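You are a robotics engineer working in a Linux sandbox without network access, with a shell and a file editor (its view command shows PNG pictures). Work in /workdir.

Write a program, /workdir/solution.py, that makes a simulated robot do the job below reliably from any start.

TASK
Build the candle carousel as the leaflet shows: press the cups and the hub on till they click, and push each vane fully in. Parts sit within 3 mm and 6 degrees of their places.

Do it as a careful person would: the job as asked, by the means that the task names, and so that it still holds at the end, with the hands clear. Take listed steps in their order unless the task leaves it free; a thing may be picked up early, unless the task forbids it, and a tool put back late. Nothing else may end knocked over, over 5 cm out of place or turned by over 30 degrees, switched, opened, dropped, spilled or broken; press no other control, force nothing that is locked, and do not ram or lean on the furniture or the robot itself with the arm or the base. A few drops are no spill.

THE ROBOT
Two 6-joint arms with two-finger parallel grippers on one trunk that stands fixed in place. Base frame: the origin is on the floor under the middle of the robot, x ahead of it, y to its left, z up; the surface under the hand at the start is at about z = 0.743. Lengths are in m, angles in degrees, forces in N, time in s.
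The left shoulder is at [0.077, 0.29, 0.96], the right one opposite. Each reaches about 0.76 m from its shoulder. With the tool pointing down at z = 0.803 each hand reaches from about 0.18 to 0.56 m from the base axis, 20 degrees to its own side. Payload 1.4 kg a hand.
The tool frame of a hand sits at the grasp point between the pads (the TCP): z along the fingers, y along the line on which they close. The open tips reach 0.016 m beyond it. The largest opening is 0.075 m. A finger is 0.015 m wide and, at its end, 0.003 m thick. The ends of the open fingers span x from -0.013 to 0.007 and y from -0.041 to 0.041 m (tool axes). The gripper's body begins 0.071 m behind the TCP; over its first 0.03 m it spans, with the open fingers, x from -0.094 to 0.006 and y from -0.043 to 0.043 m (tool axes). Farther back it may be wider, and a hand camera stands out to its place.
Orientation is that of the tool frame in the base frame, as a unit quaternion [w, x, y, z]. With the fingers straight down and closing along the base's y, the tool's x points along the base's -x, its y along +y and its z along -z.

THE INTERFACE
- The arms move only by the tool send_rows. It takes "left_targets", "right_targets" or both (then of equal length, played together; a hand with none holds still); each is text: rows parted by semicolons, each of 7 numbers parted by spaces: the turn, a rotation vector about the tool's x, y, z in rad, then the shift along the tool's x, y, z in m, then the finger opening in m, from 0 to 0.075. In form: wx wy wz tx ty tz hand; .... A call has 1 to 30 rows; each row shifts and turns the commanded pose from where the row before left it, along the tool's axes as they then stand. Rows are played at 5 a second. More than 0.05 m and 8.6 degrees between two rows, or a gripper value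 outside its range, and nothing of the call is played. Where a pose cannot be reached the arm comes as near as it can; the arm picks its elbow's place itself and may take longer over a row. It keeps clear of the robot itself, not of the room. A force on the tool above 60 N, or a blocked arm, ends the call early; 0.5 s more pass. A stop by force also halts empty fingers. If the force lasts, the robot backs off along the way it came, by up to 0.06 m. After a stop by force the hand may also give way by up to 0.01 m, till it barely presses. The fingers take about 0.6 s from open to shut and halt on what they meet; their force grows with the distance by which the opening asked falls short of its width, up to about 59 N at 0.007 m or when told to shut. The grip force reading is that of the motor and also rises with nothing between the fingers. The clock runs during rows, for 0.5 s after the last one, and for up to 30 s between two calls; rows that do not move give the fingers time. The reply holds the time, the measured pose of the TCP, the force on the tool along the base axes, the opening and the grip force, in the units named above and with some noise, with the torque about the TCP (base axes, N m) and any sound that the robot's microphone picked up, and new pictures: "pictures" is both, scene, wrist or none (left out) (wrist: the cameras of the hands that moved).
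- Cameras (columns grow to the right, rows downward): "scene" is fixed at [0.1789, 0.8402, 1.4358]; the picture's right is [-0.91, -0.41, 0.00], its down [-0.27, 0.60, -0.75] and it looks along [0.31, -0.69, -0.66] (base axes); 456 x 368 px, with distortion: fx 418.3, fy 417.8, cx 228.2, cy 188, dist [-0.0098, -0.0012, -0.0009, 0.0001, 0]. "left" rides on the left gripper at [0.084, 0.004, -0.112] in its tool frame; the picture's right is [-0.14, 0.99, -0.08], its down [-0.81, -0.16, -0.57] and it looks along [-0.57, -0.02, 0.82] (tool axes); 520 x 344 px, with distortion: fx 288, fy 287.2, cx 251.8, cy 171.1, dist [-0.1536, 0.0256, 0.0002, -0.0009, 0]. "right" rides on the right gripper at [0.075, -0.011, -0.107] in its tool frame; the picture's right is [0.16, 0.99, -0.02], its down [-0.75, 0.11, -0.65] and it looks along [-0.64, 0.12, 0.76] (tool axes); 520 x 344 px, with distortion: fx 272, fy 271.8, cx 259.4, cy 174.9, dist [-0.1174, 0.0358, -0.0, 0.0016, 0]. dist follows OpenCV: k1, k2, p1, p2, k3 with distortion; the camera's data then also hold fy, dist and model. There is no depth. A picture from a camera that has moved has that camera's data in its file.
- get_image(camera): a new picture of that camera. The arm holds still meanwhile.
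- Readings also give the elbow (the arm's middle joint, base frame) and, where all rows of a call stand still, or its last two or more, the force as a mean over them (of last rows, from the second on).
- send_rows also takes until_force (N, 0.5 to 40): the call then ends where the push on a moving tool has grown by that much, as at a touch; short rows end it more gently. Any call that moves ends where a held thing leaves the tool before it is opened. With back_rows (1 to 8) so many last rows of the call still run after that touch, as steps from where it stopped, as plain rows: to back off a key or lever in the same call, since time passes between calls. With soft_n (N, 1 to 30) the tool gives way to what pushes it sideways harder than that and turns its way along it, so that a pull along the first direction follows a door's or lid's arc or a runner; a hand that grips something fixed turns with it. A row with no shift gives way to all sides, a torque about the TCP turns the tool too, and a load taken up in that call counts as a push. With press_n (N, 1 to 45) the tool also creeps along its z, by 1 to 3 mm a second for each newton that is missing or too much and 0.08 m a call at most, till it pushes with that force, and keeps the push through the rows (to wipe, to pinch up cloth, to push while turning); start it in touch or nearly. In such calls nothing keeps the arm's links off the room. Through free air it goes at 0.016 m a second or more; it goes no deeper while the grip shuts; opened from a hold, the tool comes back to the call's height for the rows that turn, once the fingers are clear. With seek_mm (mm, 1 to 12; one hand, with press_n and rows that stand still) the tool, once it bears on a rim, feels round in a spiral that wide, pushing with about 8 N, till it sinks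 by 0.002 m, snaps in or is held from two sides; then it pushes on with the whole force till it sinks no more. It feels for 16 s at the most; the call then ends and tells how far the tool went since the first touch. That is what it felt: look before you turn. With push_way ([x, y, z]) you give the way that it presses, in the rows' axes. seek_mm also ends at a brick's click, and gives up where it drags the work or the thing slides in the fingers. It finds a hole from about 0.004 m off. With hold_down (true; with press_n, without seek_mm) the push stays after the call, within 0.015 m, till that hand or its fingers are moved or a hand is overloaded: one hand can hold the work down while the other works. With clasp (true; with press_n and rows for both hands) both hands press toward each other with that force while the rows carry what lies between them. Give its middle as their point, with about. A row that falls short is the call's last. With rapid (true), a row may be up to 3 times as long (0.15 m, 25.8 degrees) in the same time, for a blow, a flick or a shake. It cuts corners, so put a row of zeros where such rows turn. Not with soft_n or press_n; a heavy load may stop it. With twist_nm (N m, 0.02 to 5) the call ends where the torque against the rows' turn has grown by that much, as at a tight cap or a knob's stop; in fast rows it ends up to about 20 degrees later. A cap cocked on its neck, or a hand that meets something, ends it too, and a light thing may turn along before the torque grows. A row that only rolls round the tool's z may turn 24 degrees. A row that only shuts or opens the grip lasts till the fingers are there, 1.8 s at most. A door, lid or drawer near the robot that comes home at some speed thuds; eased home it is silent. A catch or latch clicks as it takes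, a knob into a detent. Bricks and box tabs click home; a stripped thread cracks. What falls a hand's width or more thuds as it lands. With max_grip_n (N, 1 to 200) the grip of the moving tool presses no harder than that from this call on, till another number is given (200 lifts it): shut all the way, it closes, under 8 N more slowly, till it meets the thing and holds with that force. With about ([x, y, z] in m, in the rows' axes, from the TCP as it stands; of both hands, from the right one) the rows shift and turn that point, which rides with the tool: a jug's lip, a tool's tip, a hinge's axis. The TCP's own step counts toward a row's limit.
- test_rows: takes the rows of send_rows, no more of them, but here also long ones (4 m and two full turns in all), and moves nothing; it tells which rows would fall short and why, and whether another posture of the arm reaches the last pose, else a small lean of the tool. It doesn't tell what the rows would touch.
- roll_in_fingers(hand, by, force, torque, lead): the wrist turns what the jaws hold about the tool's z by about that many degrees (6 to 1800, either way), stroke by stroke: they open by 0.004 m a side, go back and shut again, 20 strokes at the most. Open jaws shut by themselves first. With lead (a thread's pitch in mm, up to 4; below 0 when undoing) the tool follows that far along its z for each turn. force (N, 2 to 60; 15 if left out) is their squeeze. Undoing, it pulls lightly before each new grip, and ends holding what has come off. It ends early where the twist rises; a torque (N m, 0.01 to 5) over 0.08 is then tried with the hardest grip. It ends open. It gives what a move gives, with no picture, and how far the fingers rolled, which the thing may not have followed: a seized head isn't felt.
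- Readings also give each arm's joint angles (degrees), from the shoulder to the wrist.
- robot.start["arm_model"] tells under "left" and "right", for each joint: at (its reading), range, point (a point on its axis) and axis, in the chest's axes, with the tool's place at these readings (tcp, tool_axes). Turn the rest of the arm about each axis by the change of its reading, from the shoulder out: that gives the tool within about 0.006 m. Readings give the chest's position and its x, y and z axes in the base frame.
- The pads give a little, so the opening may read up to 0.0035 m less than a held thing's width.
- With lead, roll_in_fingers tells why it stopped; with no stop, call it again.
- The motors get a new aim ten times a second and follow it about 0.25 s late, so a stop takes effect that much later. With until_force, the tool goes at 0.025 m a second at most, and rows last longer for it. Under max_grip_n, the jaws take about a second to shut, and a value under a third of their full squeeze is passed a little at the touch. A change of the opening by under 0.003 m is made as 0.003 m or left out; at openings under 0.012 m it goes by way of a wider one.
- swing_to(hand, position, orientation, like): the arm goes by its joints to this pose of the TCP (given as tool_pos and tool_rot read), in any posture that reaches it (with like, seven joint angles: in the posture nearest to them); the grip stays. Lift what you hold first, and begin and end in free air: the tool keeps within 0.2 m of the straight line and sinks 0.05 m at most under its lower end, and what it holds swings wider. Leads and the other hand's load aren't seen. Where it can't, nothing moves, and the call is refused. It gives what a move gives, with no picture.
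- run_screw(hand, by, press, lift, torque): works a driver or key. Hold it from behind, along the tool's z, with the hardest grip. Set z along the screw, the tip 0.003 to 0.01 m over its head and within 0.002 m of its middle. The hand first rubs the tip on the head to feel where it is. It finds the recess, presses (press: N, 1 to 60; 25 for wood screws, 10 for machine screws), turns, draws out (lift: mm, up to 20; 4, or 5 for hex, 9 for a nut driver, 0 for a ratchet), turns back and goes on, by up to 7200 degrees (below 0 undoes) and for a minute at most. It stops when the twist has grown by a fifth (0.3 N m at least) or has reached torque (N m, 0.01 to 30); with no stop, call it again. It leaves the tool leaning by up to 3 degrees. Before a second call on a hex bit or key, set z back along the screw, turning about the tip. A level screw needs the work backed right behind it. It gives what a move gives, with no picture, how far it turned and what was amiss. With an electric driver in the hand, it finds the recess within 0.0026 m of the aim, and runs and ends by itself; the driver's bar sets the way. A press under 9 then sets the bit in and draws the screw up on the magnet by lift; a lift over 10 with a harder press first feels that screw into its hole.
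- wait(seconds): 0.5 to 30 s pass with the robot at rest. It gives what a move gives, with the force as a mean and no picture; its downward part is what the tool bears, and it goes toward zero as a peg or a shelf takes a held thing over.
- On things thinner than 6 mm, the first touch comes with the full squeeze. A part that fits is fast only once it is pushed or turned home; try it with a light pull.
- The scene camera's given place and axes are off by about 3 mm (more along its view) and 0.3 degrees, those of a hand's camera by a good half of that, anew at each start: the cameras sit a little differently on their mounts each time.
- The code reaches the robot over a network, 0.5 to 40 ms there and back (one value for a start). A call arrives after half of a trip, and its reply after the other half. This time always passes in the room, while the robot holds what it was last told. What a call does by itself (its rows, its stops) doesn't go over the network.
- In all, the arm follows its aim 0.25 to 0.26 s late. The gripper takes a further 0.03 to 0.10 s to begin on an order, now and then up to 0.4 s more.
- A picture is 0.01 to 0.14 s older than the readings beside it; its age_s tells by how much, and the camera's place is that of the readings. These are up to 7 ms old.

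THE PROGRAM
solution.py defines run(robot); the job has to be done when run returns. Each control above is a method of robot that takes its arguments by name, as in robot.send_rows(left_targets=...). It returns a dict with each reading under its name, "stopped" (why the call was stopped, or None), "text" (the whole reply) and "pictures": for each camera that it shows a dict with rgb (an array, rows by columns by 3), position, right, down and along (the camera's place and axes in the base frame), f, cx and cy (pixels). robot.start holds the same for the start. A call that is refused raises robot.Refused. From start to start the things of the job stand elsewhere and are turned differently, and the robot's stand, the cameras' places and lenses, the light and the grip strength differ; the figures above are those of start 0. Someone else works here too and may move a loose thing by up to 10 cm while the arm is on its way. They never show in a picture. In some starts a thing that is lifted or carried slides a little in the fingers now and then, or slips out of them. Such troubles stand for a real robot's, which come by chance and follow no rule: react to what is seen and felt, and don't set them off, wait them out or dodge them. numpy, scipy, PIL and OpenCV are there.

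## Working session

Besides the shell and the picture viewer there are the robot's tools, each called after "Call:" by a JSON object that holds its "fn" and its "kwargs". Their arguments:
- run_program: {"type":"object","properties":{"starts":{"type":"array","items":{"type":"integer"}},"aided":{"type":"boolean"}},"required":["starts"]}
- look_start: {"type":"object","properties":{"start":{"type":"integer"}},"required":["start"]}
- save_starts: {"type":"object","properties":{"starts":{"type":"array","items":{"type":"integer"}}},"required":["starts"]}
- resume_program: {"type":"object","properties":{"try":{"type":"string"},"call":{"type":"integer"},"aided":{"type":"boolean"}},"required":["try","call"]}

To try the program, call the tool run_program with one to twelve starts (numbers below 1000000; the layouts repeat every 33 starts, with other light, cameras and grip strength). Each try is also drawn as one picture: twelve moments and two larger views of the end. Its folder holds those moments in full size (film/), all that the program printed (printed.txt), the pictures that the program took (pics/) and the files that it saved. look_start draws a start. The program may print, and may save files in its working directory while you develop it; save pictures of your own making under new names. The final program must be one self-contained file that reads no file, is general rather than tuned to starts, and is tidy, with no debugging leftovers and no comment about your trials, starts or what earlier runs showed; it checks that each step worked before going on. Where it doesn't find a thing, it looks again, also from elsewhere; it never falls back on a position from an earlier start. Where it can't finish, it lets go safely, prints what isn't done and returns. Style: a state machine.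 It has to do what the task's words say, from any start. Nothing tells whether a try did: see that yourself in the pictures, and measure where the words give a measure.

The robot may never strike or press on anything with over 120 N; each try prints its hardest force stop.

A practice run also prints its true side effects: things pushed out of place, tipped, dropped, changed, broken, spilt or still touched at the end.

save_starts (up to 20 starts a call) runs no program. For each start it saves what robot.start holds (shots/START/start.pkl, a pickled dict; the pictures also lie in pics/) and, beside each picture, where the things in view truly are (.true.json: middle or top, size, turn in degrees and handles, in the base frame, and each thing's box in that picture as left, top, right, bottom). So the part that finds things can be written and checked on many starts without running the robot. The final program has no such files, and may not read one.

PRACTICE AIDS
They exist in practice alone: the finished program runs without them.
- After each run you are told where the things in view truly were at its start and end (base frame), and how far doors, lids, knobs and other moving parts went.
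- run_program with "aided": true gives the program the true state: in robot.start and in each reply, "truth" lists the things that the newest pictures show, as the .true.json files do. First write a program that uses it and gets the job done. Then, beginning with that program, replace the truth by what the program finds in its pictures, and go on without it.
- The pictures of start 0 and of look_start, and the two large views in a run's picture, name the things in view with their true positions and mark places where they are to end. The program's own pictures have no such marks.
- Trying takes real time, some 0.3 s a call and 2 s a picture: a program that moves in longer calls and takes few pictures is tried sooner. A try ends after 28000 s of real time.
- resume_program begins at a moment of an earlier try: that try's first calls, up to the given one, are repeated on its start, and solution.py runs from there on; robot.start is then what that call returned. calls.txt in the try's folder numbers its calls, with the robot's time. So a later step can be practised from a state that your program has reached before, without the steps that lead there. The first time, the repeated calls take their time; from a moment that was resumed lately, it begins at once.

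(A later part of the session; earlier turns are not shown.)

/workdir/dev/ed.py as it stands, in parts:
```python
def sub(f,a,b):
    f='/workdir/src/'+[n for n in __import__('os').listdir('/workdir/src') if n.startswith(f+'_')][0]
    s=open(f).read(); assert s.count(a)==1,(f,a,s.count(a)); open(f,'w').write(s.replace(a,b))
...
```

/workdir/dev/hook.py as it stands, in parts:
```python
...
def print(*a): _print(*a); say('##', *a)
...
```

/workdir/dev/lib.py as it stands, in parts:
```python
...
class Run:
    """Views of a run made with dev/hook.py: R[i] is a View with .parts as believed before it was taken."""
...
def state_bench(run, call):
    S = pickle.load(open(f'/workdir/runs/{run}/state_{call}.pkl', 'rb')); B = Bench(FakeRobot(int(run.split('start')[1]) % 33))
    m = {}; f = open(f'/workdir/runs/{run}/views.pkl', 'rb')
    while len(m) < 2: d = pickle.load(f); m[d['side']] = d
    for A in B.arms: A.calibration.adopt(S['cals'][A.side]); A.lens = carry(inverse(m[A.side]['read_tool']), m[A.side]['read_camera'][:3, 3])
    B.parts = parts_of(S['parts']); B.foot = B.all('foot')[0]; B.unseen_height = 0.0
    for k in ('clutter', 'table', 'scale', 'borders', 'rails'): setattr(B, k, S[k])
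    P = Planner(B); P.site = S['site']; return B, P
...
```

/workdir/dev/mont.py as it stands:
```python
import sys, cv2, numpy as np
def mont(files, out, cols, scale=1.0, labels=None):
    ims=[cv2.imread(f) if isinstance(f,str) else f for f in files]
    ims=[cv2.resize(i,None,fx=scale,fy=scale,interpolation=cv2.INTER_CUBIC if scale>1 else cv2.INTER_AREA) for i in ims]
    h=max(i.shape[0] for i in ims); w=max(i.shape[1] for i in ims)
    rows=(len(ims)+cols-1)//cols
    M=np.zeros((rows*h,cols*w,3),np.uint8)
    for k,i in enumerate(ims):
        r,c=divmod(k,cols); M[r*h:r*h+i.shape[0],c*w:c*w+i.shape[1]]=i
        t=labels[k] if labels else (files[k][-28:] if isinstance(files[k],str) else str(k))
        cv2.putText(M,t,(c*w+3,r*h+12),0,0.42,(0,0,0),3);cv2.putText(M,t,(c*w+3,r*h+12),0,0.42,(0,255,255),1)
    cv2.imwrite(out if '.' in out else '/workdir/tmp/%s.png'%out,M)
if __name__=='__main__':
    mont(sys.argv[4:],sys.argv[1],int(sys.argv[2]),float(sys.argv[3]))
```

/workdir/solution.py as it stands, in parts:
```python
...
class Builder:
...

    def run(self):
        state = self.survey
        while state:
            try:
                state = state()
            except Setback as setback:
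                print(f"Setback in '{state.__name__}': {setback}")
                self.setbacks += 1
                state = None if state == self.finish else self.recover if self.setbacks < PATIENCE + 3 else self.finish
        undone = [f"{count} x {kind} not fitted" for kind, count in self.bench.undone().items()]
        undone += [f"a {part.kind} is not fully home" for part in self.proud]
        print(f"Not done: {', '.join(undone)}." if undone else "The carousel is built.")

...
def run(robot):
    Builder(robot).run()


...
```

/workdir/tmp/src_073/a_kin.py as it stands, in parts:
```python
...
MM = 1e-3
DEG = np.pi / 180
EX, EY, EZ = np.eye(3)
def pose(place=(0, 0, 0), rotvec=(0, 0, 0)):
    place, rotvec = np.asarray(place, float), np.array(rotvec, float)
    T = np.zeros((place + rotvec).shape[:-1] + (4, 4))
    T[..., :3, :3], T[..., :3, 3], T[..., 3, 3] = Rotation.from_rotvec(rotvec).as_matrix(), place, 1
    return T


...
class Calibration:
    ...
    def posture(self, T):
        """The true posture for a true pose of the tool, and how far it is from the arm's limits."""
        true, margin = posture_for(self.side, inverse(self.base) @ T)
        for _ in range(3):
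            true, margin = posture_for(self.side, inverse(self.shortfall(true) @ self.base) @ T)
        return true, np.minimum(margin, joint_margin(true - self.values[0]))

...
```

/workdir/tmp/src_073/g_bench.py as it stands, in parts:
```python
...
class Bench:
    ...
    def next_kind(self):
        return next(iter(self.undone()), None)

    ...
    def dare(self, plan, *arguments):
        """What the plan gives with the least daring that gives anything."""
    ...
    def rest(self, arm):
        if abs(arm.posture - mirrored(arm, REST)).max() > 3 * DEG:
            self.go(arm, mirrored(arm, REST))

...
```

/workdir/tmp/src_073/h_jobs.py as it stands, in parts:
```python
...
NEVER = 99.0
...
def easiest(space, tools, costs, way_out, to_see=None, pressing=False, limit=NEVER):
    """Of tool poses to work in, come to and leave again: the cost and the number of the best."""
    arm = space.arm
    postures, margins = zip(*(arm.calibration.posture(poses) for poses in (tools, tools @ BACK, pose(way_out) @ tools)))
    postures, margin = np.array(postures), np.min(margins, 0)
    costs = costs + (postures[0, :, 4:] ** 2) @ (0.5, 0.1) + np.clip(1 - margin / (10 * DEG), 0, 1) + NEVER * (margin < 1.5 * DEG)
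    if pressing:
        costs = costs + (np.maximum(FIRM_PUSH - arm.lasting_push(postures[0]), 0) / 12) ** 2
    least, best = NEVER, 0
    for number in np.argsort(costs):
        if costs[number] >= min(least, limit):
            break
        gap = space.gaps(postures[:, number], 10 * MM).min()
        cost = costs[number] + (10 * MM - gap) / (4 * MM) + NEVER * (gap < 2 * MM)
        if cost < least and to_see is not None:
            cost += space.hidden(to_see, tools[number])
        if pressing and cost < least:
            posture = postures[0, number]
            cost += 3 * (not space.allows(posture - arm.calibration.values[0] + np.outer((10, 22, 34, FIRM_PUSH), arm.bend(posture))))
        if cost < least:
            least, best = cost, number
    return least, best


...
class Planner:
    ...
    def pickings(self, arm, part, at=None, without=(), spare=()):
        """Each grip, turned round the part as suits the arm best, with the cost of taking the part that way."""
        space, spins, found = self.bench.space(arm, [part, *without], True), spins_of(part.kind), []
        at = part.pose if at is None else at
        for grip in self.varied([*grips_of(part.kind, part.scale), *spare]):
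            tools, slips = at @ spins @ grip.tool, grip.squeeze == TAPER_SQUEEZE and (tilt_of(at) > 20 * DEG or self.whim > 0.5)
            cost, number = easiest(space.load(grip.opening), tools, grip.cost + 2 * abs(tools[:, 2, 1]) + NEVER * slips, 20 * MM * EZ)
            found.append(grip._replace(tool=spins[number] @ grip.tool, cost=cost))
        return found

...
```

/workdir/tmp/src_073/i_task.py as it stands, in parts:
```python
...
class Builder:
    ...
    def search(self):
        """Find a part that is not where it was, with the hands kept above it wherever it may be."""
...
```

```bash
cd /workdir/dev; cat > _t.py <<'E'
from lib import *
import re, os
rows = []
for d in sorted(glob.glob('/workdir/runs/0[67][0-9]_start*')):
    n = int(d.split('/')[-1][:3])
    if n < 67 or not os.path.exists(d + '/dev.txt') or not glob.glob(d + '/state_*'): continue
    L = open(d + '/dev.txt').read().split('\n'); R = None
    for a, b in zip(L, L[1:]):
        m = re.search(r'fit confirm \[(?:\d+, )*(\d+)\] (\w+)', a)
        if m and ('approach t' in b or 'does not get' in b):
            R = R or Run(d.split('/')[-1]); v = R.meta[int(m[1])]
            G = v['tool'] @ pose(18 * MM * EZ); q, mg = R.cals[v['side']].posture(G)
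            if mg < 7 * DEG or 'does not get' in b: rows.append((round(mg / DEG, 1), d.split('/')[-1], m[1], m[2], (q / DEG).round(0), b.strip()[-36:]))
for r in sorted(rows, key=lambda r: r[0]): print(*r)
E
OMP_NUM_THREADS=1 timeout 200 python _t.py | head -90
```

```text
-3.3 074_start212 71 fir [ 16.  89. -76.  32. -16.  28.] h': the hand does not get to the fir
1.5 073_start245 59 fir [ 24.  83. -60.  18.  -7.  -6.] h': the hand does not get to the fir
1.7 068_start227 242 vane [ 41.  86. -60.  14. -38.  28.] ch t1365 c1063 miss [-8.1  3.4 -2.8]
2.5 070_start245 79 fir [ 23.  84. -57.  -3.   5.  -2.] oach t457 c321 miss [-0.3 -0.8  0.1]
2.7 073_start14 58 fir [ 20.  84. -57.  -3.  -1.   1.] pproach t302 c226 miss [0.1 0.3 0.2]
3.1 070_start245 70 fir [-24.  83. -56.  -3.  -1.  -0.] oach t389 c280 miss [-0.1 -0.6 -0.5]
3.4 073_start14 67 fir [ 11.  90. -55. -11.  34. -68.] h': the hand does not get to the fir
3.6 070_start14 73 fir [ 17.  83. -55.  -4.   6.  -2.] oach t411 c307 miss [-0.2  0.6 -0.1]
3.6 070_start245 52 fir [ 21.  82. -54.  -4.  -5.   2.] oach t282 c210 miss [-1.1 -0.7 -0.3]
3.6 073_start245 49 fir [ 20.  83. -55.  -4.  -5.   2.] oach t259 c191 miss [-0.5  0.  -0.3]
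3.9 068_start227 280 vane [-22.  81. -54.  16.  15. -13.] ch t1586 c1216 miss [-0.4  0.8 -0.1]
4.0 068_start228 285 vane [ 35.  76. -54.  44.  21. -36.] ch t1590 c1223 miss [-2.9 -2.  -1.8]
4.3 068_start205 380 vane [  8.  73. -53.  70.   0. -92.] roach t2166 c1631 miss [0.4 0.6 0.4]
4.3 070_start14 100 fir [ 20.  82. -53.  -5.  -4.   2.] oach t577 c431 miss [-1.2  0.5 -0.3]
4.4 067_start139 341 vane [  -2.   76.  -53.   65.  -16. -102.] ch t1878 c1425 miss [-0.8  1.2  0.2]
4.5 067_start139 287 vane [ -14.   52.  -11.   53.    7. -114.] ch t1579 c1213 miss [-0.1  0.4 -0.8]
4.5 068_start205 261 vane [  3.  74. -53.  68.  -8. -96.] ch t1500 c1169 miss [-0.1  1.1  2.1]
4.5 070_start245 61 fir [ 25.  82. -52.  -5.  -6.   3.] oach t331 c244 miss [ 0.1  0.4 -0. ]
4.5 072_start245 49 fir [ 20.  82. -52.  -5.  -5.   2.] oach t261 c192 miss [-0.6  0.2 -0.3]
4.6 068_start227 218 vane [ -22.   73.  -52.   70.   -0. -108.] ach t1268 c974 miss [-0.4 -0.2  0.3]
4.7 070_start278 49 fir [ 20.  81. -52.  -5.  -5.   2.] pproach t257 c185 miss [0.6 0.5 0.1]
5.0 067_start185 387 vane [  -4.   70.  -47.   71.    7. -113.] roach t2274 c1700 miss [0.1 0.5 1. ]
5.0 068_start230 253 vane [ -13.   74.  -51.   66.  -16. -102.] ch t1604 c1142 miss [-1.   0.5 -0.4]
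5.0 070_start80 49 fir [ 20.  81. -51.  -6.  -4.   3.] oach t259 c193 miss [-0.6  0.6  0. ]
5.1 070_start14 94 fir [ 19.  81. -51.  -6.  -4.   2.] oach t540 c396 miss [-0.7  0.3 -0.5]
5.1 070_start47 66 fir [ 18.  81. -51.  -6.   6.  -2.] oach t400 c259 miss [ 0.4 -0.4  0.4]
5.2 070_start14 49 fir [ 20.  81. -51.  -6.  -5.   2.] oach t258 c193 miss [-0.   0.8  0.5]
5.2 070_start14 97 fir [ 19.  81. -51.  -6.  -4.   2.] oach t557 c412 miss [-0.1  0.3  0.3]
5.2 070_start179 49 fir [ 20.  81. -51.  -6.  -5.   3.] oach t254 c189 miss [ 0.1 -0.7  0.1]
5.3 067_start185 278 vane [-18.  73. -51.  69.  -0. -92.] ch t1595 c1246 miss [-0.9 -0.1  0.7]
5.4 067_start139 313 vane [  8.  72. -51.  69.   0. -92.] ch t1726 c1315 miss [-0.6 -0.1 -0.2]
5.4 074_start245 62 fir [ 18.  79. -51.  10.   1.   0.] oach t352 c237 miss [-0.7 -0.2  0. ]
5.5 067_start129 244 vane [ 35.  74. -50.  42.  20. -35.] ch t1381 c1086 miss [-1.5 -1.  -0.7]
5.7 068_start224 447 vane [  4.  71. -37.  25. -15. 112.] ch t2555 c1927 miss [-0.6 -0.6  0.5]
5.9 068_start218 267 vane [-19.  78. -50.  13.  11. -10.] ch t1545 c1179 miss [-0.1  0.2 -0.3]
5.9 073_start14 49 fir [ 20.  80. -50.  -6.  -4.   2.] oach t253 c191 miss [-0.5  0.4  0.2]
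6.0 072_start14 49 fir [ 20.  80. -49.  -7.  -5.   2.] oach t268 c196 miss [ 0.  -0.1 -0.7]
6.1 068_start205 164 fir [-41.  77. -49.  23. -24.  25.] pproach t945 c753 miss [0.5 0.2 0.1]
6.1 070_start245 49 fir [ 20.  80. -49.  -6.  -4.   2.] oach t264 c193 miss [-0.5 -0.  -0.1]
6.2 070_start14 85 fir [ 20.  80. -49.  -7.  -4.   2.] oach t484 c361 miss [ 1.4 -0.4  0.1]
6.2 071_start14 49 fir [ 20.  80. -49.  -7.  -4.   2.] oach t253 c192 miss [-1.1 -0.   0.6]
6.3 067_start185 206 vane [ -18.   72.  -49.   68.   -0. -104.] ach t1170 c949 miss [-0.8  1.4  1.4]
6.3 068_start223 295 vane [-16.  71. -49.  69.   8. -88.] ch t1728 c1276 miss [ 0.8 -0.1 -0.1]
6.3 070_start245 88 fir [ 23.  81. -49. -11.   2.  -0.] oach t536 c363 miss [-2.8 -0.2 -0.4]
6.4 068_start223 353 vane [ -2.  71. -49.  69.   8. -86.] ch t1990 c1489 miss [-0.2 -0.1  1. ]
6.4 070_start245 97 fir [ 23.  78. -49.   9.   2.   6.] oach t599 c403 miss [ 1.8 -0.6 -0.2]
6.4 070_start254 42 candle [-22.  81. -49.  -8.  -8.   3.] oach t221 c161 miss [-0.2  0.4  0. ]
6.4 070_start47 57 fir [ 20.  80. -49.  -7.  -4.   2.] oach t344 c223 miss [-0.5  0.   0.1]
6.4 071_start245 50 fir [ 20.  80. -49.  -7.  -4.   2.] oach t291 c195 miss [-0.2  0.  -0.1]
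6.5 070_start212 49 fir [ 20.  80. -49.  -7.  -5.   3.] oach t250 c185 miss [-0.5  0.5 -0.4]
6.8 072_start212 49 fir [ 20.  79. -48.  -8.  -4.   2.] pproach t251 c189 miss [0.3 0.4 0.1]
6.9 068_start211 178 fir [ 24.  77. -48.   4.  -7.   5.] ach t1065 c833 miss [-0.1 -0.  -1. ]
7.0 067_start141 251 vane [-10.  71. -48.  67.  -8. -99.] ch t1410 c1093 miss [ 0.8 -0.4 -0.6]
12.7 068_start227 89 cup [-39.  66. -39.  64.  -1.  50.] h': the hand does not get to the cup
```

```bash
cd /workdir/dev; cat > _e.py <<'E'
from ed import *
sub('h', "np.clip(1 - margin / (10 * DEG), 0, 1) + NEVER * (margin < 1.5 * DEG)", "np.interp(margin / DEG, (1.5, 4, 10), (2.5, 0.6, 0), left=NEVER + 1)")
sub('h', "or self.whim > 0.5)", "or self.whim > 0.25)")
sub('i', """    def run(self):
        state = self.survey
""", """    def run(self):
        \"\"\"Step through the states. Pictures that give a step nothing to reckon with count as a setback too.\"\"\"
        state = self.survey
""")
sub('i', "except Setback as setback:\n                print", "except (Setback, ValueError, IndexError) as setback:\n                print")
E
python _e.py; cd /workdir; grep -n "np.interp(margin" src/h_jobs.py; grep -n "0.03 \* width" src/h_jobs.py; cat src/*.py > solution.py; python -m py_compile solution.py; head -40 solution.py; grep -n "open(\|pickle\|truth\|/workdir" solution.py
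```

```text
138:    costs = costs + (postures[0, :, 4:] ** 2) @ (0.5, 0.1) + np.interp(margin / DEG, (1.5, 4, 10), (2.5, 0.6, 0), left=NEVER + 1)
46:                 width * scale * MM, 4 * (lean - 8 * DEG) ** 2 - 0.03 * width, room=9 * MM, sink=8 * MM)
"""Build the candle carousel in the leaflet's order: cups, candles, spindle, firs, hub, vanes."""
import contextlib
import copy
import heapq
import itertools
from collections import namedtuple

import cv2
import numpy as np
from scipy import ndimage, signal, sparse
from scipy.sparse.csgraph import connected_components
from scipy.spatial import ConvexHull, cKDTree
from scipy.spatial.transform import Rotation

# ---------------------------------------------------------------------------
# Poses are 4 x 4 matrices; lengths are in metres, angles in radians.
# ---------------------------------------------------------------------------

MM = 1e-3
DEG = np.pi / 180
EX, EY, EZ = np.eye(3)


def pose(place=(0, 0, 0), rotvec=(0, 0, 0)):
    place, rotvec = np.asarray(place, float), np.array(rotvec, float)
    T = np.zeros((place + rotvec).shape[:-1] + (4, 4))
    T[..., :3, :3], T[..., :3, 3], T[..., 3, 3] = Rotation.from_rotvec(rotvec).as_matrix(), place, 1
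    return T


def turn(axis, angle):
    return pose(rotvec=np.multiply.outer(angle, axis))


def combinations(*values):
    return np.array(list(itertools.product(*values))).T


def inverse(T):
    return np.linalg.inv(T)
```

```bash
cd /workdir; sed -i 's/left=NEVER + 1)/left=2 * NEVER)/' src/h_jobs.py; cd dev; cat pj.py; cat > _t.py <<'E'
from lib import *
import re
for run in ('068_start227', '068_start228'):
    L = [l for l in open(f'/workdir/runs/{run}/dev.txt') if 'JOB' in l]
    for l in L[::2]:
        c = int(re.search(r' c(\d+)', l)[1]); B, P = state_bench(run, c)
        for A in B.arms: B.rest(A)
        k = B.next_kind()
        if not k: continue
        t = time.time(); j = B.dare(P.next_job, k)
        print(l.split('JOB')[1].strip()[:48], '|', j and (j.manner, j.arm.side, j.part.kind, (j.part.place * 1000).round(0)), '%.1f s' % (time.time() - t))
E
OMP_NUM_THREADS=1 timeout 200 python _t.py
```

```text
from lib import *
import re
def tell(j):
    T=j.part.pose@j.grip.tool; G=j.goal.pose if j.manner=='carry' else j.goal[1] if j.manner=='rake' else j.goal
    return '%s %s %s %s -> %s tilt %.0f pitch %.0f cost %.1f width %.0f'%(j.manner,j.arm.side,j.part.kind,(j.part.place*1000).round(),(G[:3,3]*1000).round(),tilt_of(G)/DEG,np.arccos(-T[2,2])/DEG,j.grip.cost,j.grip.width*1000)
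def plan(B,P,kind):
    for A in B.arms: B.rest(A)
    for _ in range(6):
        t=time.time(); j=B.dare(P.next_job,kind)
        print('   ',j and tell(j),'daring',B.daring,'%.0fs'%(time.time()-t),flush=True)
        if not j or j.manner=='carry' and j.goal.base: break
        j.part.pose=j.goal.pose if j.manner=='carry' else j.goal[1] if j.manner=='rake' else j.goal; j.part.shifts+=j.manner=='carry'
if __name__=='__main__':
  for run,pat in zip(sys.argv[1::2],sys.argv[2::2]):
    l=[l for l in open(f'/workdir/runs/{run}/dev.txt') if 'JOB' in l and pat in l.split('->')[0]][0]; c=int(re.search(r' c(\d+)',l)[1])
    B,P=state_bench(run,c); print(run,c); plan(B,P,B.next_kind())
carry right fir [ 394.3 -130.2  735. ] -> [ 450. | ('carry', 'right', 'fir', array([ 394., -130.,  735.])) 3.5 s
carry right fir [ 462.5 -235.   735. ] -> [ 490. | ('carry', 'right', 'fir', array([ 462., -235.,  735.])) 1.2 s
carry right cup [ 336.3 -425.2  733.9] -> [ 360. | ('carry', 'right', 'cup', array([ 336., -425.,  734.])) 0.3 s
carry right cup [ 430.1 -345.2  734.5] -> [ 447. | ('carry', 'right', 'cup', array([ 430., -345.,  734.])) 0.1 s
carry right cup [ 461.7 -569.   735.3] -> [ 489. | ('carry', 'right', 'cup', array([ 462., -569.,  735.])) 0.1 s
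carry right candle [ 625.5 -279.1  734.9] -> [ 3 | ('carry', 'right', 'candle', array([ 625., -279.,  735.])) 0.7 s
carry right candle [ 714.3 -183.8  735.2] -> [ 4 | ('carry', 'right', 'candle', array([ 714., -184.,  735.])) 0.2 s
carry right fir [ 448.9 -458.7  734.9] -> [ 392. | ('carry', 'right', 'fir', array([ 449., -459.,  735.])) 18.5 s
carry right fir [ 489.5 -389.   734.8] -> [ 446. | ('twirl', 'right', 'spindle', array([ 403., -192.,  757.])) 10.3 s
carry left vane [538.5 150.5 751.2] -> [ 385.9 - | ('carry', 'left', 'vane', array([538., 151., 751.])) 0.5 s
carry right vane [541.8 151.3 748.8] -> [ 393.6  | ('carry', 'right', 'vane', array([542., 151., 749.])) 0.1 s
rake left vane [662.7 140.9 752.4] -> [545.5 152 | ('rake', 'left', 'vane', array([663., 141., 752.])) 2.6 s
carry right vane [550.6 153.3 750.1] -> [ 399.3  | ('carry', 'right', 'vane', array([551., 153., 750.])) 0.1 s
carry left vane [549.  282.2 750.5] -> [ 388.3 - | ('carry', 'left', 'vane', array([549., 282., 751.])) 0.2 s
rake left vane [611.6 276.9 751. ] -> [554.2 283 | ('rake', 'left', 'vane', array([612., 277., 751.])) 4.9 s
carry left vane [555.7 284.9 749.3] -> [ 391.3 - | ('carry', 'left', 'vane', array([556., 285., 749.])) 0.1 s
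twirl right hub [ 403.1 -190.   963.5] -> [ 403. | ('twirl', 'right', 'hub', array([ 403., -190.,  963.])) 0.8 s
carry right candle [377.  -89.7 731.7] -> [ 460. | ('carry', 'right', 'candle', array([377., -90., 732.])) 2.0 s
carry right candle [ 457.  -240.4  731.4] -> [ 4 | ('carry', 'right', 'candle', array([ 457., -240.,  731.])) 0.6 s
carry right cup [ 447.  -519.6  732.6] -> [ 365. | ('carry', 'right', 'cup', array([ 447., -520.,  733.])) 0.3 s
carry right cup [ 328.  -402.1  731.9] -> [ 481. | ('carry', 'right', 'cup', array([ 328., -402.,  732.])) 0.1 s
carry right candle [ 461.5 -430.8  732.4] -> [ 3 | ('carry', 'right', 'candle', array([ 461., -431.,  732.])) 1.3 s
carry left candle [417.5 219.3 732.8] -> [426.7  | ('carry', 'left', 'candle', array([417., 219., 733.])) 0.9 s
carry right spindle [ 550.1 -309.   733.7] -> [  | ('carry', 'right', 'spindle', array([ 550., -309.,  734.])) 0.1 s
carry right fir [376.2 298.6 733.5] -> [ 426.1 - | ('carry', 'right', 'fir', array([376., 299., 733.])) 5.6 s
carry left fir [629.9 355.  734. ] -> [386.8 -98 | ('carry', 'left', 'fir', array([630., 355., 734.])) 0.5 s
carry left vane [529.8 159.2 748. ] -> [ 382.  - | ('carry', 'left', 'vane', array([530., 159., 748.])) 0.2 s
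carry left vane [548.1 155.4 746.7] -> [ 383.5 - | ('carry', 'left', 'vane', array([548., 155., 747.])) 0.1 s
carry right vane [546.1 155.5 747.1] -> [ 395.7  | ('carry', 'right', 'vane', array([546., 156., 747.])) 0.2 s
carry left vane [535.9 286.9 748.2] -> [ 386.6 - | ('carry', 'left', 'vane', array([536., 287., 748.])) 0.2 s
rake left vane [595.9 283.8 748.1] -> [557.7 288 | ('rake', 'left', 'vane', array([596., 284., 748.])) 4.7 s
carry left vane [563.4 286.6 746.7] -> [ 387.9 - | ('carry', 'left', 'vane', array([563., 287., 747.])) 0.1 s
carry left vane [439.3  81.7 734.3] -> [ 382.5 - | ('carry', 'left', 'vane', array([439.,  82., 734.])) 0.1 s
carry left vane [559.9 285.5 746.8] -> [ 384.  - | ('carry', 'left', 'vane', array([560., 286., 747.])) 0.1 s
```

```bash
cd /workdir; cat src/*.py > solution.py; python -m py_compile solution.py; rm -rf tmp/src_075; cp -r src tmp/src_075; cp solution.py tmp/solution_075.py; md5sum solution.py
```

```text
a612e690ce0a7f8f97fc3ad6804fa2f1  solution.py
```

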